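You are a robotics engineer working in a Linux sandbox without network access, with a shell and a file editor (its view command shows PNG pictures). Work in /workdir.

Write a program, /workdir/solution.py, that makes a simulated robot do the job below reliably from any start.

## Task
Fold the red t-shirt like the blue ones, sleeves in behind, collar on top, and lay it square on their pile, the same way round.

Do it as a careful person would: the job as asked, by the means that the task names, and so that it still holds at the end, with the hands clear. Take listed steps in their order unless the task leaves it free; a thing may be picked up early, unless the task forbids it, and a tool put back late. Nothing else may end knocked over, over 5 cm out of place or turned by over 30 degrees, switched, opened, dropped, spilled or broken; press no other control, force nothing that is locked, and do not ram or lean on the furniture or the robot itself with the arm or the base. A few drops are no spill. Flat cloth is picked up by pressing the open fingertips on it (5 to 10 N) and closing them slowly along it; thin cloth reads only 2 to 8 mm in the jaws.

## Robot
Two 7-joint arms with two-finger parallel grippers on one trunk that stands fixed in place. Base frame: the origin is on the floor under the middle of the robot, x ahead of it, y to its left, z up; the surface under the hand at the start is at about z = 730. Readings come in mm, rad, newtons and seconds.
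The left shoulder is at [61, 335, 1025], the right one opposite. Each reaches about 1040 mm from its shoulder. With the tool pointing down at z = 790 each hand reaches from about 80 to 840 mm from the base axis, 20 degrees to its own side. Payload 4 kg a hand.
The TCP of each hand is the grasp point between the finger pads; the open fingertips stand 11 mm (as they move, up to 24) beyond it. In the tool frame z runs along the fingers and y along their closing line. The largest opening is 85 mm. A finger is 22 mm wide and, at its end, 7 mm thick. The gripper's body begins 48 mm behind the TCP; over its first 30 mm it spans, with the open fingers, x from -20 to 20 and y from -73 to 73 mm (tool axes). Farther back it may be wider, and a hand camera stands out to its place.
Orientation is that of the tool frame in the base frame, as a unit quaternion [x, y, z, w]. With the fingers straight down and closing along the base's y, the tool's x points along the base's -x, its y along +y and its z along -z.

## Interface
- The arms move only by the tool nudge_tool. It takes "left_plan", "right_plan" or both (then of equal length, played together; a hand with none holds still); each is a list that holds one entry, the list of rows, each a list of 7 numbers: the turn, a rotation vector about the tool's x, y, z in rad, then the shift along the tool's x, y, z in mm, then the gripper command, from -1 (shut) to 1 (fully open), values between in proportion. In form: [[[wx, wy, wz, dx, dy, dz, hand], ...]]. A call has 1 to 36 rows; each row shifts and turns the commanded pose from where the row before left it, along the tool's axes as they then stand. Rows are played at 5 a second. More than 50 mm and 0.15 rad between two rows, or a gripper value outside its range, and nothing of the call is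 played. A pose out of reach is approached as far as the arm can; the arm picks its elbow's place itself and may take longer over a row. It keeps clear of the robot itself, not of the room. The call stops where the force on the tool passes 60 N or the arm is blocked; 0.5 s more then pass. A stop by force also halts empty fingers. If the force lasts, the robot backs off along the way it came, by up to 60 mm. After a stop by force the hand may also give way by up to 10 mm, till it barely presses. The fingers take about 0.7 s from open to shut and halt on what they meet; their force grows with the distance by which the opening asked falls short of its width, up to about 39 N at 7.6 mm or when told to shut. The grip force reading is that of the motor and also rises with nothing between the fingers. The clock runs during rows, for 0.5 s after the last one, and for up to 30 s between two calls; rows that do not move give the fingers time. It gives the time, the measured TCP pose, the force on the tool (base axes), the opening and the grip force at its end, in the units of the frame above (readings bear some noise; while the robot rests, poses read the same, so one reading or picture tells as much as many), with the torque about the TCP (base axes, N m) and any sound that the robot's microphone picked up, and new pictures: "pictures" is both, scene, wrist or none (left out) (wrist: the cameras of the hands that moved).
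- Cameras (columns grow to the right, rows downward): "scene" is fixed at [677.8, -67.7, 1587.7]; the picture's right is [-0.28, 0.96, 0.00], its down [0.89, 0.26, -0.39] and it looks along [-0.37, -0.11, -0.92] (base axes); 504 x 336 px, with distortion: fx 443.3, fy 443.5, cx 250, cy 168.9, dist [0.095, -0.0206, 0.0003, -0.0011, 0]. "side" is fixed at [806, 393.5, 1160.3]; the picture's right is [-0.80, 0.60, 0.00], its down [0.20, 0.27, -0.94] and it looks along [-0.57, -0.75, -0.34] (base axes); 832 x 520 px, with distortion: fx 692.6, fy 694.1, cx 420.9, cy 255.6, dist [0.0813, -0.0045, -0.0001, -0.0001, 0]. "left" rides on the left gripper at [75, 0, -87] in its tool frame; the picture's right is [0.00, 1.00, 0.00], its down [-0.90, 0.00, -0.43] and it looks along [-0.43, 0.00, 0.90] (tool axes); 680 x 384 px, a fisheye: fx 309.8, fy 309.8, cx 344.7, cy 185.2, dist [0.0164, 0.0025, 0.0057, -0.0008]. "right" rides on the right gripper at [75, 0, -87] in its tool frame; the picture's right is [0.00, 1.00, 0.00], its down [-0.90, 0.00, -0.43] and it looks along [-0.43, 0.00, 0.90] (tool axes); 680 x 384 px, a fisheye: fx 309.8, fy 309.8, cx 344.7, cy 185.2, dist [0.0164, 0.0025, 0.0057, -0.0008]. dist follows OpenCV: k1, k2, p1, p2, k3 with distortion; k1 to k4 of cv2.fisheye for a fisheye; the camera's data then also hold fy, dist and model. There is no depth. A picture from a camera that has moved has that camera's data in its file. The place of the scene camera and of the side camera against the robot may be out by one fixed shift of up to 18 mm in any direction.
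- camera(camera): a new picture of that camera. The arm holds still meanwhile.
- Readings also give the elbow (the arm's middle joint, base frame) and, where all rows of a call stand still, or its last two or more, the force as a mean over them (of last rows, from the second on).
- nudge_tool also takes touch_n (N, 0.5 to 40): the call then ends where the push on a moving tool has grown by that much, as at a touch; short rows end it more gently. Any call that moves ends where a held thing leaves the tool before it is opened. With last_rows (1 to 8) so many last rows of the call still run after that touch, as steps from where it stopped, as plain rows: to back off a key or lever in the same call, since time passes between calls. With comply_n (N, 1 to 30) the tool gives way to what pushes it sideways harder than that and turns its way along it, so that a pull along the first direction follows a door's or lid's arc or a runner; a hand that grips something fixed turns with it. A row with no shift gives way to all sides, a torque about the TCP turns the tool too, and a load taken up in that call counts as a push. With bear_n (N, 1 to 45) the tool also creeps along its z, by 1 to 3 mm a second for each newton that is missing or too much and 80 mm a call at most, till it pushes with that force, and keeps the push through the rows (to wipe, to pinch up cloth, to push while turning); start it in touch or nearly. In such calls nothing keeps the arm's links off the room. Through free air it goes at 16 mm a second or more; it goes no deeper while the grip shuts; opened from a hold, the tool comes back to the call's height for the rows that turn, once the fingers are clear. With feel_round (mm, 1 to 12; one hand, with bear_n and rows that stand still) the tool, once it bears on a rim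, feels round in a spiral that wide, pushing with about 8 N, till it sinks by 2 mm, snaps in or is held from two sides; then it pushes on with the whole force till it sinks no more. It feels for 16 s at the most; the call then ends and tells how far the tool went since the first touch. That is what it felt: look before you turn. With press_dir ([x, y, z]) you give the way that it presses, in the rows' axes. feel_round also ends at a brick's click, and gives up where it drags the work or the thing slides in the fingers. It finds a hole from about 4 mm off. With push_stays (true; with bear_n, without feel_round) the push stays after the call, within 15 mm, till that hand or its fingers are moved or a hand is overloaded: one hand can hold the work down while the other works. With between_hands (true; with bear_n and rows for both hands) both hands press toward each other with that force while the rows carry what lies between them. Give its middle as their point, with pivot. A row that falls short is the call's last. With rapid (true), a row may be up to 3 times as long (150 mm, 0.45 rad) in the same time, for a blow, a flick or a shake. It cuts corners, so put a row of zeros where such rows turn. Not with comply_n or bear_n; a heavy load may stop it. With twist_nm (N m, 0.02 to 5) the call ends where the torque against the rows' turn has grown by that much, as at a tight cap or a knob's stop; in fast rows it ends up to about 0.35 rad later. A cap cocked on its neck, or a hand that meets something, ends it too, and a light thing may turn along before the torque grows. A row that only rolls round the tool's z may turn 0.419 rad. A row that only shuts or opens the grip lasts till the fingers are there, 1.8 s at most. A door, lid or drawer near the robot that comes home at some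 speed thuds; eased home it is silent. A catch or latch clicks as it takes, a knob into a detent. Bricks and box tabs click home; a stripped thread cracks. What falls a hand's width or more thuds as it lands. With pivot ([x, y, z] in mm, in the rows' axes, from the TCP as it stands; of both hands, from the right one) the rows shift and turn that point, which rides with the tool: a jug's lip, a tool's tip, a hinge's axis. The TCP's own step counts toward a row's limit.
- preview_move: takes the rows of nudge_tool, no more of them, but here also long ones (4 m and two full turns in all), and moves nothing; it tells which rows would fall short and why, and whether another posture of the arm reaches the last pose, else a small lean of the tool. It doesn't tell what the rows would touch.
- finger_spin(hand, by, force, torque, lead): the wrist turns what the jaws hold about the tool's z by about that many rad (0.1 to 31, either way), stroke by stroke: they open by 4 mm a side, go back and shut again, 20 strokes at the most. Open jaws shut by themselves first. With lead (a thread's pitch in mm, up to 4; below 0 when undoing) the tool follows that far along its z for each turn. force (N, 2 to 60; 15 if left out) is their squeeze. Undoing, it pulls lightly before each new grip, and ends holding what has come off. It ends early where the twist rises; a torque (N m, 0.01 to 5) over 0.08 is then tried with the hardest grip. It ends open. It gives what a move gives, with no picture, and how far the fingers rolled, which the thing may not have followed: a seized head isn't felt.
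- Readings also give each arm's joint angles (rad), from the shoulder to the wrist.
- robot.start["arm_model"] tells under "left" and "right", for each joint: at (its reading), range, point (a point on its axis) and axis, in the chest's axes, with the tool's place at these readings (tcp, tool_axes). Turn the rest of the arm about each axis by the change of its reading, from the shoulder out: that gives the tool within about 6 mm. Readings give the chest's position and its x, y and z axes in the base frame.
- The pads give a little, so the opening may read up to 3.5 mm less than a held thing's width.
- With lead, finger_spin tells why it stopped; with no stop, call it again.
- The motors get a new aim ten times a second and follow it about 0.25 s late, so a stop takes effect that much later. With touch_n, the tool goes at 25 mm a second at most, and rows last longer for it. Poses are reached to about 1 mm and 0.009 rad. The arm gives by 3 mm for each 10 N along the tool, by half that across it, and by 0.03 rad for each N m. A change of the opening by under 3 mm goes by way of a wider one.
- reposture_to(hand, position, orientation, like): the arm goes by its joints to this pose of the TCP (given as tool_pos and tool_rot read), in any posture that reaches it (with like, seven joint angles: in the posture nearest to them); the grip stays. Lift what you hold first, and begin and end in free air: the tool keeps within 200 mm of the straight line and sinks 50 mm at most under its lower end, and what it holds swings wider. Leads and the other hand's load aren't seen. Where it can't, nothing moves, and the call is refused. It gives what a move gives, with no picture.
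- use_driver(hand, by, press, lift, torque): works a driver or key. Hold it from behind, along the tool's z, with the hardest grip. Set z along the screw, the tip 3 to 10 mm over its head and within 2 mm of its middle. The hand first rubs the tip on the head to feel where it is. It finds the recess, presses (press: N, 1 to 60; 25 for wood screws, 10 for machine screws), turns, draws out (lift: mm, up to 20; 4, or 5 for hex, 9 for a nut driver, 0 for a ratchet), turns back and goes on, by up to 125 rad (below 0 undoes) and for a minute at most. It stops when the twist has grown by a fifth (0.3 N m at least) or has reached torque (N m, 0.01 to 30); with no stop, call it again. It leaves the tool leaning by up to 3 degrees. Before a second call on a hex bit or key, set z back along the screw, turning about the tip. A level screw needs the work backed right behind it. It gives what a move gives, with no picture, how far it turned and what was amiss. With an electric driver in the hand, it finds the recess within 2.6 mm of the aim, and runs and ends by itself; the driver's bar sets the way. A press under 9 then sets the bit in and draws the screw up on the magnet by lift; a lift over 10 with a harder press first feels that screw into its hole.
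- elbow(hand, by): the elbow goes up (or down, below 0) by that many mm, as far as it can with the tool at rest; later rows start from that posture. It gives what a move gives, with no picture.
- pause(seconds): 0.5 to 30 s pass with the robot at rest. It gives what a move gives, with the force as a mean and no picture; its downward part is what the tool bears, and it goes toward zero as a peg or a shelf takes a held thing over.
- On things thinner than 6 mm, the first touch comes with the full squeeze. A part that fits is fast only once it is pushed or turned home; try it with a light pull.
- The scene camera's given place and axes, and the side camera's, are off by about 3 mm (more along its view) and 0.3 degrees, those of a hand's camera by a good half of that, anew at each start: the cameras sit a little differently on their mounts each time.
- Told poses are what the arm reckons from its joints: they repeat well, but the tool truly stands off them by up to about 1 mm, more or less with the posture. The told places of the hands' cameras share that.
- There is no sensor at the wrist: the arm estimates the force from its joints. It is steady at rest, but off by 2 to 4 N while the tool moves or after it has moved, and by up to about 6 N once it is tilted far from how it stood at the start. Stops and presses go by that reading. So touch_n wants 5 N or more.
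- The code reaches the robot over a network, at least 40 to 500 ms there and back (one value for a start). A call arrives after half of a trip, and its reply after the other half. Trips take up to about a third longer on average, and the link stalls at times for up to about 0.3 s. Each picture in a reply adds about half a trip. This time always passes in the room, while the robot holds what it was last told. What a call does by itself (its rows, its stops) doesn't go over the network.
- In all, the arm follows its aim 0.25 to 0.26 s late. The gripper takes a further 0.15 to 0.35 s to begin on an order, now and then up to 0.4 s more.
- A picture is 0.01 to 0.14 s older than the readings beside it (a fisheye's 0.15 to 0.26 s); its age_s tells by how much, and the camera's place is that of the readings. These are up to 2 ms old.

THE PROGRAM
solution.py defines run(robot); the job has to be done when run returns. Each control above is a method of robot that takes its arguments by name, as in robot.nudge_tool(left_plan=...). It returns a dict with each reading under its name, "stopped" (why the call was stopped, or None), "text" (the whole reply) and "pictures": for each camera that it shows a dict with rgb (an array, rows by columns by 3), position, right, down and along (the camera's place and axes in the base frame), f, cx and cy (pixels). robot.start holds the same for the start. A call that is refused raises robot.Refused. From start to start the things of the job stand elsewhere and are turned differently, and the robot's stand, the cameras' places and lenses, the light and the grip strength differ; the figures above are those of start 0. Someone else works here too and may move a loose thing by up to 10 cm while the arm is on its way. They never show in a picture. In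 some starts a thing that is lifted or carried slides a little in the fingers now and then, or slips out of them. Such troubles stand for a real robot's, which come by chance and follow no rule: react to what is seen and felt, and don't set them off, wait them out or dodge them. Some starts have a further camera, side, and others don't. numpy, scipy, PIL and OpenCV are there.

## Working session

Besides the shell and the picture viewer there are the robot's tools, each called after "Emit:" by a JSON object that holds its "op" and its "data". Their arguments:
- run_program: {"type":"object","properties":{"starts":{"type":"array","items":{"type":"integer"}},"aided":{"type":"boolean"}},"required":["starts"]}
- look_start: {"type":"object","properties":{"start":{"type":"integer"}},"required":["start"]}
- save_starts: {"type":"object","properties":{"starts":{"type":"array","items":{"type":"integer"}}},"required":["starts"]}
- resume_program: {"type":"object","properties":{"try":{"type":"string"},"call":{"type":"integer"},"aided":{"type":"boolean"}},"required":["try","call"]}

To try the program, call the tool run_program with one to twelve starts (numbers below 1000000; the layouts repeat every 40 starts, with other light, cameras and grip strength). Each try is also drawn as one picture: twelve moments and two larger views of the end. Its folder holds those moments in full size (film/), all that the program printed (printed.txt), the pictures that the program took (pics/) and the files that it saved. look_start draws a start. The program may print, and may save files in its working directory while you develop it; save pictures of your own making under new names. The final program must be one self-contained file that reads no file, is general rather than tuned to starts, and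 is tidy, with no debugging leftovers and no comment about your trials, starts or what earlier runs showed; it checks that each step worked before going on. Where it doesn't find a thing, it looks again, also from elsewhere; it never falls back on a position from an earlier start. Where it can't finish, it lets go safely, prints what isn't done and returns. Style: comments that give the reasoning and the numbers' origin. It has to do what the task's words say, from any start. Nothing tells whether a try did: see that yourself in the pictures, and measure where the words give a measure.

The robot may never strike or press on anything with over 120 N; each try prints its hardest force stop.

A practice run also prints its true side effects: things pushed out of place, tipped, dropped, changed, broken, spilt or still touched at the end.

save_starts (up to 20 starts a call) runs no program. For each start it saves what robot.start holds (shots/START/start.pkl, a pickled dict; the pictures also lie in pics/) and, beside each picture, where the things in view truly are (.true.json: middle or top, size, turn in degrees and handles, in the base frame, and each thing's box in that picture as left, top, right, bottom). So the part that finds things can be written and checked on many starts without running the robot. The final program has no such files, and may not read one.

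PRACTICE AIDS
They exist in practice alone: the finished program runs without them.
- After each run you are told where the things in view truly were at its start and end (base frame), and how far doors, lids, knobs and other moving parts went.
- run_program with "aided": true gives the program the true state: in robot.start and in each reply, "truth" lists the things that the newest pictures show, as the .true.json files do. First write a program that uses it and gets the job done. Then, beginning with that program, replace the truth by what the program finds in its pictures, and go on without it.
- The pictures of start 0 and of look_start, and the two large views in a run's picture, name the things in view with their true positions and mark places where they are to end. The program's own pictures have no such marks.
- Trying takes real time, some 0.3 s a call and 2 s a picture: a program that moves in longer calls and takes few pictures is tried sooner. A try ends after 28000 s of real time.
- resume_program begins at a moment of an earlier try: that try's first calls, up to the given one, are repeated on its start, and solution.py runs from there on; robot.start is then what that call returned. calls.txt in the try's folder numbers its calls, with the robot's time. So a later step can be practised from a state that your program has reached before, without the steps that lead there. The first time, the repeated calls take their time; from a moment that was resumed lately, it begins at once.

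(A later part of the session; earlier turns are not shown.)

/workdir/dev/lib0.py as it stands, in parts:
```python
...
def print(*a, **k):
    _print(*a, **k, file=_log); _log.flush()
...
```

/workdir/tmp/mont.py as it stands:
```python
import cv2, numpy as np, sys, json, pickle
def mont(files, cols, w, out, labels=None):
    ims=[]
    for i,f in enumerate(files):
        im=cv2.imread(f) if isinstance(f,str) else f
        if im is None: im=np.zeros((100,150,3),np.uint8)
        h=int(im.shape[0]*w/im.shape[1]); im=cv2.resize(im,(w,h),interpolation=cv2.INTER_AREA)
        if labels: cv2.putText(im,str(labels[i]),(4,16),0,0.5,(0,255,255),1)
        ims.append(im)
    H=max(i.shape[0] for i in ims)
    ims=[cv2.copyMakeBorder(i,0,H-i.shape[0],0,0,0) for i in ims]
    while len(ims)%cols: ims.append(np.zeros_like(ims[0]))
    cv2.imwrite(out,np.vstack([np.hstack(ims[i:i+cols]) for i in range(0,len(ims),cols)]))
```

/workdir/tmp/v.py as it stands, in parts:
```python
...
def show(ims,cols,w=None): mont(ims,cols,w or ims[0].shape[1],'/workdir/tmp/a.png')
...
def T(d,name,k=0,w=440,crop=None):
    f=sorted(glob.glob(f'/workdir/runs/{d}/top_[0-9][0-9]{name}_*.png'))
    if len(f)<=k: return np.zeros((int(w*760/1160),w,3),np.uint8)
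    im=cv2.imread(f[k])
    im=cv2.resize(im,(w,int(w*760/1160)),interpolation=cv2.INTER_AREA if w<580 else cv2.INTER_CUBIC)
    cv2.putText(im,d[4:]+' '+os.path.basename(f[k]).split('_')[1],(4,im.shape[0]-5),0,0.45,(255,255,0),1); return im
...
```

Emit:
{"op": "run_program", "data": {"starts": [81,83,85,89,91,92,93,95,96,98,101,102], "aided": true}}

```text
start 81: the program ran to its end; ended at 217 s after 61 calls; force stops 0; side effects: none; picture: runs/015_start81/film.png
truly, at the start (base frame, mm): red t-shirt middle [510.0, -159.0, 769.0], its own corners (two of the hem, then the upper outer ends) [[458.0, -281.0, 732.0], [488.0, -204.0, 732.0], [577.0, -176.0, 731.0], [383.0, -230.0, 731.0]], the middle of its top edge [527.0, -39.0, 732.0], 14% lying open; winding key middle [381.0, 320.0, 774.0], turned -90.0 degrees; folded blue t-shirt middle [552.0, -473.0, 759.0], turned -95.0 degrees; folded blue t-shirt middle [568.0, -476.0, 739.0], turned -98.0 degrees; blue cell middle [381.0, 380.0, 755.0], turned -90.0 degrees; eye loupe middle [316.0, 370.0, 748.0], turned -90.0 degrees
truly, at the end (base frame, mm): red t-shirt middle [585.0, -63.0, 746.0], its own corners (two of the hem, then the upper outer ends) [[342.0, 57.0, 772.0], [414.0, 87.0, 732.0], [726.0, -316.0, 758.0], [455.0, -16.0, 734.0]], the middle of its top edge [764.0, -161.0, 751.0], 36% lying open; winding key middle [381.0, 320.0, 774.0], turned -90.0 degrees; eye loupe middle [316.0, 370.0, 748.0], turned -90.0 degrees; blue cell middle [381.0, 380.0, 755.0], turned -90.0 degrees; folded blue t-shirt middle [552.0, -473.0, 759.0], turned -95.0 degrees; folded blue t-shirt middle [568.0, -476.0, 739.0], turned -98.0 degrees; grease pot middle [316.0, 440.0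, 749.0], turned -90.0 degrees
Trying again, since the right hand holds no cloth.
The red shirt does not lie folded on the pile: it did not come right in the steps allowed.

start 83: the program ran to its end; ended at 222 s after 77 calls; force stops 1, the hardest at 69 N; side effects: none; picture: runs/015_start83/film.png
truly, at the start (base frame, mm): red t-shirt middle [546.0, -11.0, 769.0], its own corners (two of the hem, then the upper outer ends) [[495.0, -133.0, 732.0], [524.0, -56.0, 732.0], [613.0, -27.0, 731.0], [420.0, -83.0, 731.0]], the middle of its top edge [562.0, 110.0, 732.0], 14% lying open; folded blue t-shirt middle [539.0, -388.0, 759.0], turned -87.0 degrees; folded blue t-shirt middle [554.0, -380.0, 739.0], turned -90.0 degrees; winding key middle [381.0, 420.0, 774.0], turned -90.0 degrees; blue cell middle [381.0, 480.0, 755.0], turned -90.0 degrees
truly, at the end (base frame, mm): red t-shirt middle [531.0, -362.0, 773.0], its own corners (two of the hem, then the upper outer ends) [[627.0, -234.0, 742.0], [648.0, -506.0, 772.0], [631.0, -464.0, 773.0], [566.0, -217.0, 731.0]], the middle of its top edge [705.0, -345.0, 775.0], 41% lying open; folded blue t-shirt middle [539.0, -388.0, 759.0], turned -87.0 degrees; folded blue t-shirt middle [554.0, -380.0, 739.0], turned -90.0 degrees; duster middle [554.0, 533.0, 748.0], its own corners [[636.0, 597.0, 741.0], [645.0, 506.0, 737.0], [479.0, 539.0, 731.0], [536.0, 626.0, 731.0]], 25% lying open; blue cell middle [381.0, 480.0, 755.0], turned -90.0 degrees; winding key middle [381.0, 420.0, 774.0], turned -90.0 degrees
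Trying again, since a move was stopped: stopped in row 14 (right hand): the force on the tool passed its limit at 69 N (the readings are from after the stop); the commanded pose is now the measured one.
The red shirt does not lie folded on the pile: it did not come right in the steps allowed.

start 85: the program ran to its end; ended at 225 s after 61 calls; force stops 0; side effects: none; picture: runs/015_start85/film.png
truly, at the start (base frame, mm): red t-shirt middle [509.0, 85.0, 769.0], its own corners (two of the hem, then the upper outer ends) [[436.0, -25.0, 732.0], [479.0, 45.0, 732.0], [572.0, 56.0, 731.0], [372.0, 37.0, 731.0]], the middle of its top edge [547.0, 200.0, 732.0], 14% lying open; folded blue t-shirt middle [551.0, -299.0, 759.0], turned -88.0 degrees; folded blue t-shirt middle [568.0, -294.0, 739.0], turned -91.0 degrees; winding key middle [381.0, 520.0, 774.0], turned -90.0 degrees; blue cell middle [381.0, 580.0, 755.0], turned -90.0 degrees; eye loupe middle [316.0, 570.0, 748.0], turned -90.0 degrees
truly, at the end (base frame, mm): red t-shirt middle [562.0, 154.0, 748.0], its own corners (two of the hem, then the upper outer ends) [[473.0, 8.0, 736.0], [887.0, -73.0, 732.0], [484.0, 189.0, 752.0], [324.0, 248.0, 745.0]], the middle of its top edge [336.0, 238.0, 738.0], 34% lying open; winding key middle [381.0, 520.0, 774.0], turned -90.0 degrees; eye loupe middle [316.0, 570.0, 748.0], turned -90.0 degrees; folded blue t-shirt middle [551.0, -299.0, 759.0], turned -88.0 degrees; blue cell middle [381.0, 580.0, 755.0], turned -90.0 degrees; folded blue t-shirt middle [568.0, -294.0, 739.0], turned -91.0 degrees; grease pot middle [316.0, 640.0, 749.0], turned -90.0 degrees
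Trying again, since a move was stopped: stopped in row 5 (left hand): the held thing left the tool; the commanded pose is now the measured one.
The red shirt does not lie folded on the pile: it did not come right in the steps allowed.

start 89: the program ran to its end; ended at 228 s after 69 calls; force stops 0; side effects: none; picture: runs/015_start89/film.png
truly, at the start (base frame, mm): red t-shirt middle [543.0, -49.0, 769.0], its own corners (two of the hem, then the upper outer ends) [[541.0, -182.0, 732.0], [540.0, -99.0, 732.0], [612.0, -40.0, 731.0], [453.0, -163.0, 731.0]], the middle of its top edge [514.0, 69.0, 732.0], 14% lying open; folded blue t-shirt middle [472.0, -406.0, 759.0], turned -89.0 degrees; folded blue t-shirt middle [489.0, -402.0, 739.0], turned -92.0 degrees; winding key middle [381.0, 370.0, 774.0], turned -90.0 degrees; blue cell middle [381.0, 430.0, 755.0], turned -90.0 degrees
truly, at the end (base frame, mm): red t-shirt middle [526.0, 5.0, 746.0], its own corners (two of the hem, then the upper outer ends) [[519.0, -57.0, 751.0], [833.0, -274.0, 741.0], [387.0, -14.0, 732.0], [349.0, 138.0, 757.0]], the middle of its top edge [404.0, 210.0, 732.0], 33% lying open; winding key middle [381.0, 370.0, 774.0], turned -90.0 degrees; folded blue t-shirt middle [469.0, -407.0, 759.0], turned -90.0 degrees; eye loupe middle [316.0, 420.0, 748.0], turned -90.0 degrees; folded blue t-shirt middle [489.0, -402.0, 739.0], turned -92.0 degrees; blue cell middle [381.0, 430.0, 755.0], turned -90.0 degrees; grease pot middle [316.0, 490.0, 749.0], turned -90.0 degrees; blue cell middle [391.0, 505.0, 755.0], turned -90.0 degrees
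The red shirt does not lie folded on the pile: it did not come right in the steps allowed.

start 91: the program ran to its end; ended at 224 s after 87 calls; force stops 0; side effects: pressed on wallx- with the arm or base; picture: runs/015_start91/film.png
truly, at the start (base frame, mm): red t-shirt middle [536.0, 109.0, 769.0], its own corners (two of the hem, then the upper outer ends) [[460.0, 1.0, 732.0], [505.0, 70.0, 732.0], [598.0, 78.0, 731.0], [398.0, 66.0, 731.0]], the middle of its top edge [579.0, 223.0, 732.0], 14% lying open; folded blue t-shirt middle [491.0, -278.0, 759.0], turned -84.0 degrees; folded blue t-shirt middle [506.0, -267.0, 739.0], turned -87.0 degrees; winding key middle [381.0, 520.0, 774.0], turned -90.0 degrees; blue cell middle [381.0, 580.0, 755.0], turned -90.0 degrees; eye loupe middle [316.0, 570.0, 748.0], turned -90.0 degrees
truly, at the end (base frame, mm): red t-shirt middle [469.0, -286.0, 773.0], its own corners (two of the hem, then the upper outer ends) [[577.0, -123.0, 766.0], [580.0, -416.0, 733.0], [608.0, -388.0, 778.0], [563.0, -119.0, 772.0]], the middle of its top edge [653.0, -303.0, 777.0], 37% lying open; folded blue t-shirt middle [491.0, -278.0, 759.0], turned -84.0 degrees; folded blue t-shirt middle [506.0, -267.0, 739.0], turned -87.0 degrees
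Trying again, since a move was stopped: stopped in row 10 (right hand): the arm was blocked (upper arm on something outside); the commanded pose is now the measured one.
Trying again, since a move was stopped: stopped in row 2 (right hand): the arm was blocked (upper arm on something outside); the commanded pose is now the measured one.
Trying again, since a move was stopped: stopped in row 3 (right hand): the arm was blocked (upper arm on something outside); the commanded pose is now the measured one.
Trying again, since a move was stopped: stopped in row 3 (right hand): the arm was blocked (upper arm on something outside); the commanded pose is now the measured one.
Trying again, since a move was stopped: stopped in row 3 (right hand): the arm was blocked (upper arm on something outside); the commanded pose is now the measured one.
Trying again, since a move was stopped: stopped in row 4 (right hand): the arm was blocked (upper arm on something outside); the commanded pose is now the measured one.
Trying again, since a move was stopped: stopped in row 4 (right hand): the arm was blocked (upper arm on something outside); the commanded pose is now the measured one.
Trying again, since a move was stopped: stopped in row 3 (right hand): the arm was blocked (upper arm on something outside); the commanded pose is now the measured one.
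Trying again, since a move was stopped: stopped in row 3 (right hand): the arm was blocked (upper arm on something outside); the commanded pose is now the measured one.
The red shirt does not lie folded on the pile: it did not come right in the steps allowed.

start 92: the program ran to its end; ended at 233 s after 88 calls; force stops 1, the hardest at 69 N; side effects: none; picture: runs/015_start92/film.png
truly, at the start (base frame, mm): red t-shirt middle [491.0, 79.0, 769.0], its own corners (two of the hem, then the upper outer ends) [[452.0, -48.0, 732.0], [474.0, 31.0, 732.0], [559.0, 68.0, 731.0], [373.0, -6.0, 731.0]], the middle of its top edge [496.0, 200.0, 732.0], 14% lying open; folded blue t-shirt middle [479.0, -263.0, 759.0], turned -93.0 degrees; folded blue t-shirt middle [496.0, -265.0, 739.0], turned -96.0 degrees; winding key middle [381.0, 520.0, 774.0], turned -90.0 degrees; blue cell middle [381.0, 580.0, 755.0], turned -90.0 degrees
truly, at the end (base frame, mm): red t-shirt middle [456.0, -264.0, 774.0], its own corners (two of the hem, then the upper outer ends) [[586.0, -113.0, 749.0], [542.0, -417.0, 745.0], [581.0, -422.0, 768.0], [554.0, -228.0, 779.0]], the middle of its top edge [635.0, -223.0, 771.0], 36% lying open; folded blue t-shirt middle [485.0, -275.0, 759.0], turned -93.0 degrees; folded blue t-shirt middle [497.0, -266.0, 739.0], turned -96.0 degrees; duster middle [554.0, 633.0, 748.0], its own corners [[635.0, 697.0, 741.0], [645.0, 606.0, 737.0], [479.0, 639.0, 731.0], [536.0, 726.0, 731.0]], 25% lying open; dust blower middle [321.0, 710.0, 774.0], turned -90.0 degrees; winding key middle [381.0, 520.0, 774.0], turned -90.0 degrees
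Trying again, since a move was stopped: stopped in row 11 (right hand): the arm was blocked (upper arm on something outside); the commanded pose is now the measured one.
Trying again, since a move was stopped: stopped in row 3 (right hand): the arm was blocked (upper arm on something outside); the commanded pose is now the measured one.
Trying again, since a move was stopped: stopped in row 3 (right hand): the arm was blocked (upper arm on something outside); the commanded pose is now the measured one.
Trying again, since a move was stopped: stopped in row 3 (right hand): the arm was blocked (upper arm on something outside); the commanded pose is now the measured one.
Trying again, since a move was stopped: stopped in row 3 (right hand): the arm was blocked (upper arm on something outside); the commanded pose is now the measured one.
Trying again, since a move was stopped: stopped in row 3 (right hand): the arm was blocked (upper arm on something outside); the commanded pose is now the measured one.
Trying again, since a move was stopped: stopped in row 3 (right hand): the arm was blocked (upper arm on something outside); the commanded pose is now the measured one.
Trying again, since a move was stopped: stopped in row 13 (right hand): the force on the tool passed its limit at 69 N (the readings are from after the stop); the commanded pose is now the measured one.
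The red shirt does not lie folded on the pile: it did not come right in the steps allowed.

start 93: the program ran to its end; ended at 231 s after 78 calls; force stops 1, the hardest at 60 N; side effects: none; picture: runs/015_start93/film.png
truly, at the start (base frame, mm): red t-shirt middle [494.0, -59.0, 769.0], its own corners (two of the hem, then the upper outer ends) [[487.0, -191.0, 732.0], [489.0, -109.0, 732.0], [563.0, -52.0, 731.0], [400.0, -169.0, 731.0]], the middle of its top edge [470.0, 60.0, 732.0], 14% lying open; folded blue t-shirt middle [490.0, -420.0, 759.0], turned -93.0 degrees; folded blue t-shirt middle [506.0, -420.0, 739.0], turned -95.0 degrees
truly, at the end (base frame, mm): red t-shirt middle [486.0, -406.0, 776.0], its own corners (two of the hem, then the upper outer ends) [[597.0, -273.0, 749.0], [556.0, -571.0, 751.0], [546.0, -497.0, 789.0], [567.0, -239.0, 731.0]], the middle of its top edge [649.0, -435.0, 773.0], 38% lying open; folded blue t-shirt middle [490.0, -420.0, 759.0], turned -93.0 degrees; folded blue t-shirt middle [507.0, -420.0, 739.0], turned -95.0 degrees; duster middle [504.0, 483.0, 748.0], its own corners [[586.0, 547.0, 741.0], [595.0, 456.0, 737.0], [429.0, 489.0, 731.0], [486.0, 576.0, 731.0]], 25% lying open; blue cell middle [341.0, 505.0, 755.0], turned -90.0 degrees; blue cell middle [331.0, 430.0, 755.0], turned -90.0 degrees; winding key middle [331.0, 370.0, 774.0], turned -90.0 degrees
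Trying again, since a move was stopped: stopped in row 17 (right hand): the force on the tool passed its limit at 60 N (the readings are from after the stop); the commanded pose is now the measured one.
The red shirt does not lie folded on the pile: it did not come right in the steps allowed.

start 95: the program ran to its end; ended at 190 s after 62 calls; force stops 0; side effects: none; picture: runs/015_start95/film.png
truly, at the start (base frame, mm): red t-shirt middle [513.0, 42.0, 769.0], its own corners (two of the hem, then the upper outer ends) [[511.0, -91.0, 732.0], [510.0, -8.0, 732.0], [582.0, 51.0, 731.0], [423.0, -72.0, 731.0]], the middle of its top edge [485.0, 160.0, 732.0], 14% lying open; folded blue t-shirt middle [438.0, -304.0, 759.0], turned -90.0 degrees; folded blue t-shirt middle [455.0, -301.0, 739.0], turned -93.0 degrees; winding key middle [331.0, 470.0, 774.0], turned -90.0 degrees
truly, at the end (base frame, mm): red t-shirt middle [539.0, 141.0, 737.0], its own corners (two of the hem, then the upper outer ends) [[181.0, -8.0, 733.0], [353.0, -115.0, 731.0], [621.0, 334.0, 736.0], [661.0, 212.0, 731.0]], the middle of its top edge [725.0, 363.0, 732.0], 55% lying open; duster middle [504.0, 583.0, 748.0], its own corners [[585.0, 647.0, 741.0], [595.0, 556.0, 737.0], [429.0, 589.0, 731.0], [486.0, 676.0, 731.0]], 25% lying open; oil bottle middle [346.0, 670.0, 766.0], turned -90.0 degrees; blue cell middle [341.0, 605.0, 755.0], turned -90.0 degrees; dust blower middle [271.0, 660.0, 774.0], turned -90.0 degrees; blue cell middle [331.0, 530.0, 755.0], turned -90.0 degrees; winding key middle [331.0, 470.0, 774.0], turned -90.0 degrees; grease pot middle [266.0, 590.0, 749.0], turned -90.0 degrees; eye loupe middle [266.0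, 520.0, 748.0], turned -90.0 degrees; folded blue t-shirt middle [438.0, -304.0, 759.0], turned -90.0 degrees; folded blue t-shirt middle [455.0, -301.0, 739.0], turned -93.0 degrees
Trying again, since a move was stopped: stopped in row 4 (right hand): the held thing left the tool; the commanded pose is now the measured one.
The red shirt does not lie folded on the pile: it did not come right in the steps allowed.

start 96: the program ran to its end; ended at 208 s after 73 calls; force stops 1, the hardest at 60 N; side effects: none; picture: runs/015_start96/film.png
truly, at the start (base frame, mm): red t-shirt middle [553.0, 98.0, 769.0], its own corners (two of the hem, then the upper outer ends) [[521.0, -31.0, 732.0], [538.0, 50.0, 732.0], [622.0, 91.0, 731.0], [440.0, 7.0, 731.0]], the middle of its top edge [552.0, 219.0, 732.0], 14% lying open; winding key middle [381.0, 520.0, 774.0], turned -90.0 degrees; folded blue t-shirt middle [560.0, -271.0, 759.0], turned -96.0 degrees; folded blue t-shirt middle [576.0, -273.0, 739.0], turned -98.0 degrees; blue cell middle [381.0, 580.0, 755.0], turned -90.0 degrees; duster middle [554.0, 633.0, 748.0], its own corners [[636.0, 697.0, 741.0], [645.0, 606.0, 737.0], [480.0, 639.0, 731.0], [536.0, 726.0, 731.0]], 25% lying open; eye loupe middle [316.0, 570.0, 748.0], turned -90.0 degrees; blue cell middle [391.0, 655.0, 755.0], turned -90.0 degrees
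truly, at the end (base frame, mm): red t-shirt middle [551.0, -249.0, 777.0], its own corners (two of the hem, then the upper outer ends) [[647.0, -118.0, 764.0], [624.0, -383.0, 771.0], [634.0, -383.0, 776.0], [645.0, -110.0, 763.0]], the middle of its top edge [715.0, -272.0, 773.0], 38% lying open; folded blue t-shirt middle [563.0, -268.0, 759.0], turned -94.0 degrees; folded blue t-shirt middle [578.0, -272.0, 739.0], turned -97.0 degrees; duster middle [554.0, 633.0, 748.0], its own corners [[636.0, 697.0, 741.0], [645.0, 606.0, 737.0], [480.0, 639.0, 731.0], [536.0, 726.0, 731.0]], 25% lying open; blue cell middle [381.0, 580.0, 755.0], turned -90.0 degrees; dust blower middle [321.0, 710.0, 774.0], turned -90.0 degrees; winding key middle [381.0, 520.0, 774.0], turned -90.0 degrees; eye loupe middle [316.0, 570.0, 748.0], turned -90.0 degrees
Trying again, since a move was stopped: stopped in row 18 (right hand): the force on the tool passed its limit at 60 N (the readings are from after the stop); the commanded pose is now the measured one.
The red shirt does not lie folded on the pile: it did not come right in the steps allowed.

start 98: the program ran to its end; ended at 261 s after 90 calls; force stops 0; side effects: none; picture: runs/015_start98/film.png
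truly, at the start (base frame, mm): red t-shirt middle [515.0, 65.0, 769.0], its own corners (two of the hem, then the upper outer ends) [[463.0, -57.0, 732.0], [493.0, 20.0, 732.0], [582.0, 48.0, 731.0], [388.0, -7.0, 731.0]], the middle of its top edge [532.0, 185.0, 732.0], 14% lying open; folded blue t-shirt middle [416.0, -351.0, 759.0], turned -89.0 degrees; folded blue t-shirt middle [433.0, -346.0, 739.0], turned -91.0 degrees; winding key middle [331.0, 470.0, 774.0], turned -90.0 degrees
truly, at the end (base frame, mm): red t-shirt middle [518.0, 25.0, 750.0], its own corners (two of the hem, then the upper outer ends) [[579.0, 40.0, 738.0], [433.0, -180.0, 739.0], [518.0, -155.0, 736.0], [637.0, 35.0, 744.0]], the middle of its top edge [605.0, -123.0, 732.0], 26% lying open; folded blue t-shirt middle [416.0, -351.0, 759.0], turned -89.0 degrees; folded blue t-shirt middle [433.0, -346.0, 739.0], turned -91.0 degrees; winding key middle [331.0, 470.0, 774.0], turned -90.0 degrees
Trying again, since a move was stopped: stopped in row 19 (right hand): the arm was blocked (upper arm on something outside); the commanded pose is now the measured one.
Trying again, since a move was stopped: stopped in row 8 (right hand): the arm was blocked (upper arm on something outside); the commanded pose is now the measured one.
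Trying again, since a move was stopped: stopped in row 2 (right hand): the arm was blocked (upper arm on something outside); the commanded pose is now the measured one.
Trying again, since a move was stopped: stopped in row 2 (right hand): the arm was blocked (upper arm on something outside); the commanded pose is now the measured one.
Trying again, since a move was stopped: stopped in row 2 (right hand): the arm was blocked (upper arm on something outside); the commanded pose is now the measured one.
Trying again, since a move was stopped: stopped in row 2 (right hand): the arm was blocked (upper arm on something outside); the commanded pose is now the measured one.
Trying again, since a move was stopped: stopped in row 2 (right hand): the arm was blocked (upper arm on something outside); the commanded pose is now the measured one.
Trying again, since a move was stopped: stopped in row 2 (right hand): the arm was blocked (upper arm on something outside); the commanded pose is now the measured one.
Trying again, since a move was stopped: stopped in row 2 (right hand): the arm was blocked (upper arm on something outside); the commanded pose is now the measured one.
Trying again, since a move was stopped: stopped in row 2 (right hand): the arm was blocked (upper arm on something outside); the commanded pose is now the measured one.
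The red shirt does not lie folded on the pile: it did not come right in the steps allowed.

start 101: the program ran to its end; ended at 243 s after 68 calls; force stops 0; side effects: none; picture: runs/015_start101/film.png
truly, at the start (base frame, mm): red t-shirt middle [461.0, -60.0, 769.0], its own corners (two of the hem, then the upper outer ends) [[408.0, -181.0, 732.0], [438.0, -104.0, 732.0], [528.0, -77.0, 731.0], [334.0, -131.0, 731.0]], the middle of its top edge [479.0, 60.0, 732.0], 14% lying open; folded blue t-shirt middle [505.0, -373.0, 759.0], turned -86.0 degrees; folded blue t-shirt middle [520.0, -363.0, 739.0], turned -88.0 degrees
truly, at the end (base frame, mm): red t-shirt middle [512.0, 60.0, 739.0], its own corners (two of the hem, then the upper outer ends) [[288.0, -236.0, 732.0], [671.0, -271.0, 770.0], [840.0, 221.0, 740.0], [383.0, 188.0, 731.0]], the middle of its top edge [503.0, 357.0, 732.0], 72% lying open; winding key middle [381.0, 420.0, 774.0], turned -90.0 degrees; folded blue t-shirt middle [505.0, -373.0, 759.0], turned -86.0 degrees; folded blue t-shirt middle [520.0, -363.0, 739.0], turned -88.0 degrees; eye loupe middle [316.0, 470.0, 748.0], turned -90.0 degrees; duster middle [554.0, 533.0, 748.0], its own corners [[636.0, 597.0, 741.0], [645.0, 506.0, 737.0], [479.0, 539.0, 731.0], [536.0, 626.0, 731.0]], 25% lying open; dust blower middle [321.0, 610.0, 774.0], turned -90.0 degrees
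The red shirt does not lie folded on the pile: it did not come right in the steps allowed.

start 102: the program ran to its end; ended at 181 s after 48 calls; force stops 0; side effects: none; picture: runs/015_start102/film.png
truly, at the start (base frame, mm): red t-shirt middle [538.0, 33.0, 769.0], its own corners (two of the hem, then the upper outer ends) [[465.0, -78.0, 732.0], [508.0, -8.0, 732.0], [601.0, 4.0, 731.0], [401.0, -16.0, 731.0]], the middle of its top edge [576.0, 148.0, 732.0], 14% lying open; winding key middle [431.0, 470.0, 774.0], turned -90.0 degrees; folded blue t-shirt middle [572.0, -339.0, 759.0], turned -86.0 degrees; folded blue t-shirt middle [587.0, -330.0, 739.0], turned -89.0 degrees; blue cell middle [431.0, 530.0, 755.0], turned -90.0 degrees; eye loupe middle [366.0, 520.0, 748.0], turned -90.0 degrees
truly, at the end (base frame, mm): red t-shirt middle [604.0, 91.0, 745.0], its own corners (two of the hem, then the upper outer ends) [[564.0, -44.0, 732.0], [830.0, -100.0, 747.0], [462.0, 26.0, 732.0], [429.0, 247.0, 736.0]], the middle of its top edge [487.0, 292.0, 732.0], 35% lying open; winding key middle [431.0, 470.0, 774.0], turned -90.0 degrees; eye loupe middle [366.0, 520.0, 748.0], turned -90.0 degrees; folded blue t-shirt middle [572.0, -339.0, 759.0], turned -86.0 degrees; folded blue t-shirt middle [587.0, -330.0, 739.0], turned -89.0 degrees; grease pot middle [366.0, 590.0, 749.0], turned -90.0 degrees
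Trying again, since a move was stopped: stopped in row 23 (right hand): the held thing left the tool; the commanded pose is now the measured one.
The red shirt does not lie folded on the pile: it did not come right in the steps allowed.
```

```bash
cd /workdir; python3 tmp/lg.py 15 | cut -c1-260 | grep -v "arm was blocked" ; cat > tmp/q.py <<'EOF'
exec(open('/workdir/tmp/v.py').read())
ims=[]
for s in (83,91,92,93,96):
    d=f'015_start{s}'; ims+=[T(d,'see',1,470),T(d,'strip',0,470)]
    f=sorted(glob.glob(f'/workdir/runs/{d}/top_*.png')); print(d,[os.path.basename(x).split('_')[1] for x in f])
    ims+=[T(d,'see',-1,470),T(d,'packet',0,470)]
show(ims,4)
EOF
python3 tmp/q.py
```

```text
015_start81 
   #8 [s54.5 w166 sd-1 c0 shy f0] open_out ['85.3', '6.9'] diag(span644 s96.5 w124 sd1 off107 y) 
      box (517.7-251.8j) -0.0 380.0 250.0 fills 82.2 print (-130-43j) 0.7 
   #36 [s118.8 w87 sd-1 c0 shy f100] turn_over ['3.2', '6.0'] !#40 the right hand holds no cloth 
   #45 [s52.3 w-43 sd1 c0 shy f0] open_out ['85.3', '6.4'] diag(span542 s76.4 w92 sd1 off205 y)
015_start83 
   #8 [s50.8 w169 sd-1 c0 shy f0] open_out ['85.1', '7.0'] diag(span623 s85.3 w124 sd1 off112 y) 
      box (550.1-151j) -0.0 396.0 214.0 fills 86.3 print (-550.1+151j) 0.0 
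   #34 [s118.9 w84 sd-1 c100 shy f94] fold_lengthwise ['3.8', '2.9'] 
      box (578.1+111.8j) 49.2 679.0 289.2 fills 88.7 print (107.5+0.7j) 94.6 
   #54  fold_across ['2.9', '3.2'] 
      box (540.6-352.6j) 2.6 397.4 396.9 fills 83.1 print (-68.5-30.1j) 98.1 
      box (539.3-356.2j) 92.2 419.9 404.2 fills 82.0 print (-27.4+65.7j) 95.8 
   #75 [s45.9 w-92 sd1 c0 shy f53] open_out ['85.1', '85.1'] !#76 a move was stopped: stopped in row 14 (right hand): 
015_start85 
   #8 [s50.3 w158 sd-1 c0 shy f0] open_out ['85.2', '5.3'] diag(span519 s113.9 w135 sd1 off196 y) !#21 a move was stopped: stopped in row 5 (left hand): th 
   #26 [s69.2 w128 sd1 c0 shy f12] open_out ['84.9', '3.1'] diag(span564 s79.8 w-155 sd1 off608 y) 
   #45 [s64.1 w42 sd1 c0 shy f0] open_out ['85.2', '4.3'] diag(span586 s67.9 w114 sd1 off251 y)
015_start89 
   #8 [s56.0 w-178 sd-1 c0 shy f0] open_out ['85.2', '4.0'] diag(span651 s89.9 w124 sd1 off118 y) 
   #33 [s77.4 w88 sd-1 c0 shy f80] turn_over ['4.0', '2.0'] 
      box (552.2-195.7j) -0.0 404.0 254.0 fills 86.4 print (-552.2+195.7j) 0.0 
   #53 [s94.7 w93 sd-1 c100 shy f0] open_out ['85.2', '3.2'] diag(span660 s73.6 w122 sd1 off76 y)
015_start91 
   #8 [s52.8 w156 sd-1 c0 shy f0] open_out ['85.3', '6.3'] diag(span638 s93.0 w127 sd1 off100 y) 
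      box (533.4-33.3j) 4.3 398.2 217.6 fills 81.7 print (-529.4+73.3j) 0.0 
   #35 [s110.5 w88 sd-1 c100 shy f81] fold_lengthwise ['6.1', '6.1'] 
      box (557.3+171.8j) 46.0 687.3 296.3 fills 92.9 print (105.4-10.4j) 100.0 
   #55  fold_across ['3.1', '6.1'] !#70 a move was stopped: stopped in row 10 (right hand):  !#72 a move was stopped: stopped in row 2 (right hand): t !#74 a move was stopped: stopped in row 3 (right hand): t !#76 a move was stopped: stopped in row 3 (right ha
015_start92 
   #8 [s53.1 w166 sd-1 c0 shy f0] open_out ['85.2', '6.5'] diag(span624 s101.8 w127 sd1 off110 y) 
      box (539.4-29.9j) -0.0 388.0 220.0 fills 84.9 print (-112-82j) 0.7 
   #33 [s115.6 w87 sd-1 c100 shy f80] fold_lengthwise ['4.0', '4.8'] 
      box (563.5+187.5j) 45.0 690.1 304.1 fills 89.7 print (114+1.5j) 100.0 
   #53  fold_across ['6.5', '2.0'] !#70 a move was stopped: stopped in row 11 (right hand):  !#72 a move was stopped: stopped in row 3 (right hand): t !#74 a move was stopped: stopped in row 3 (right hand): t !#76 a move was stopped: stopped in row 3 (right ha
      box (469.7-272.7j) -91.9 386.6 362.6 fills 85.7 print (-22-51j) 100.0 
      box (466.4-284.3j) -92.1 399.0 367.9 fills 82.1 print (-33.6-47.7j) 100.0 
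   #86 [s50.2 w2 sd-1 c0 shy f92] open_out ['85.2', '84.8'] !#87 a move was stopped: stopped in row 13 (right hand): 
015_start93 
   #8 [s49.6 w-171 sd-1 c0 shy f0] open_out ['85.2', '4.8'] diag(span645 s100.0 w128 sd1 off113 y) 
      box (469.2-195.2j) -0.0 398.0 240.0 fills 84.3 print (-469.2+195.2j) 0.0 
   #35 [s118.5 w85 sd-1 c100 shy f100] fold_lengthwise ['2.0', '6.8'] 
      box (518.6+70.6j) 44.8 683.9 285.7 fills 89.9 print (104.7-2.2j) 94.2 
   #55  fold_across ['2.9', '3.2'] 
      box (488.8-401.1j) 83.8 396.8 386.6 fills 82.9 print (-27.7+74.4j) 99.1 
   #76 [s67.6 w-68 sd-1 c0 shy f0] open_out ['85.2', '85.2'] !#77 a move was stopped: stopped in row 17 (right hand): 
015_start95 
   #8 [s56.3 w-178 sd-1 c0 shy f0] open_out ['85.0', '4.3'] diag(span655 s95.6 w129 sd1 off111 y) 
      box (481.2-103j) -0.0 390.0 280.0 fills 86.9 print (-72.3-105.2j) 10.0 
   #37 [s105.3 w86 sd-1 c100 shy f97] fold_lengthwise ['7.0', '7.0'] 
      box (520.6+139j) 48.9 673.2 327.5 fills 84.1 print (115.7-19.6j) 100.0 
   #58 [s63.3 w-128 sd1 c100 shy f0] open_out ['85.0', '7.0'] !#61 a move was stopped: stopped in row 4 (right hand): t
015_start96 
   #8 [s52.3 w178 sd-1 c0 shy f0] open_out ['85.1', '6.4'] diag(span558 s89.1 w128 sd1 off140 y) 
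      box (544.5-47.9j) 0.0 384.0 238.0 fills 80.2 print (-142-31j) 0.7 
   #33 [s116.1 w87 sd-1 c100 shy f77] fold_lengthwise ['4.8', '4.8'] 
      box (566.7+216.6j) 45.9 674.0 298.4 fills 90.6 print (94.5-12.3j) 100.0 
   #53  fold_across ['4.8', '4.8'] 
      box (556.4-249.3j) 85.8 383.0 382.6 fills 85.1 print (-30.8+70.4j) 96.7 
      box (554.2-250.2j) 85.6 404.4 387.7 fills 83.2 print (-30.3+67.5j) 96.9 
   #71 [s68.3 w-67 sd-1 c0 shy f0] open_out ['85.1', '84.8'] !#72 a move was stopped: stopped in row 18 (right hand): 
015_start98 
   #8 [s50.7 w168 sd-1 c0 shy f0] open_out ['85.3', '4.0'] diag(span615 s81.6 w128 sd1 off118 y) 
      box (490.3-108.9j) -0.0 384.0 202.0 fills 91.6 print (-490.3+108.9j) 0.0 
   #34 [s118.2 w86 sd-1 c100 shy f90] fold_lengthwise ['4.0', '3.6'] 
      box (514.9+122.8j) 50.6 679.1 297.8 fills 91.3 print (110.6-4.1j) 100.0 
   #55  fold_across ['2.7', '2.7'] !#70 a move was stopped: stopped in row 19 (right hand):  !#73 a move was stopped: stopped in row 8 (right hand): t !#75 a move was stopped: stopped in row 2 (right hand): t !#77 a move was stopped: stopped in row 2 (right ha
015_start101 
   #8 [s53.1 w171 sd-1 c0 shy f0] open_out ['85.2', '4.1'] diag(span587 s66.2 w-102 sd-1 off682 y) 
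      box (653-112.2j) -0.0 376.0 164.0 fills 84.8 print (-653+112.2j) 0.0 
   #27 [s58.3 w-130 sd1 c0 shy f0] open_out ['85.2', '6.0'] diag(span563 s90.7 w-113 sd1 off651 N) 
   #46 [s73.1 w-119 sd-1 c0 shy f0] open_out ['85.2', '7.7'] diag(span599 s106.7 w140 sd1 off194 y)
015_start102 
   #8 [s50.3 w152 sd-1 c0 shy f0] open_out ['85.1', '5.5'] diag(span617 s58.5 w-102 sd-1 off698 y) 
   #26 [s69.2 w-142 sd1 c0 shy f0] open_out ['85.1', '1.5'] !#29 a move was stopped: stopped in row 23 (right hand):  
   #32 [s59.8 w88 sd-1 c0 shy f0] open_out ['85.1', '5.9'] diag(span537 s87.8 w148 sd1 off252 y)
015_start83 ['01wide', '02see', '03tail', '04diag', '05see', '06strip', '07see']
015_start91 ['01wide', '02see', '03tail', '04diag', '05see', '06strip']
015_start92 ['01wide', '02see', '03tail', '04diag', '05see', '06strip', '07see']
015_start93 ['01wide', '02see', '03tail', '04diag', '05see', '06strip', '07see']
015_start96 ['01wide', '02see', '03tail', '04diag', '05see', '06strip', '07see']
```

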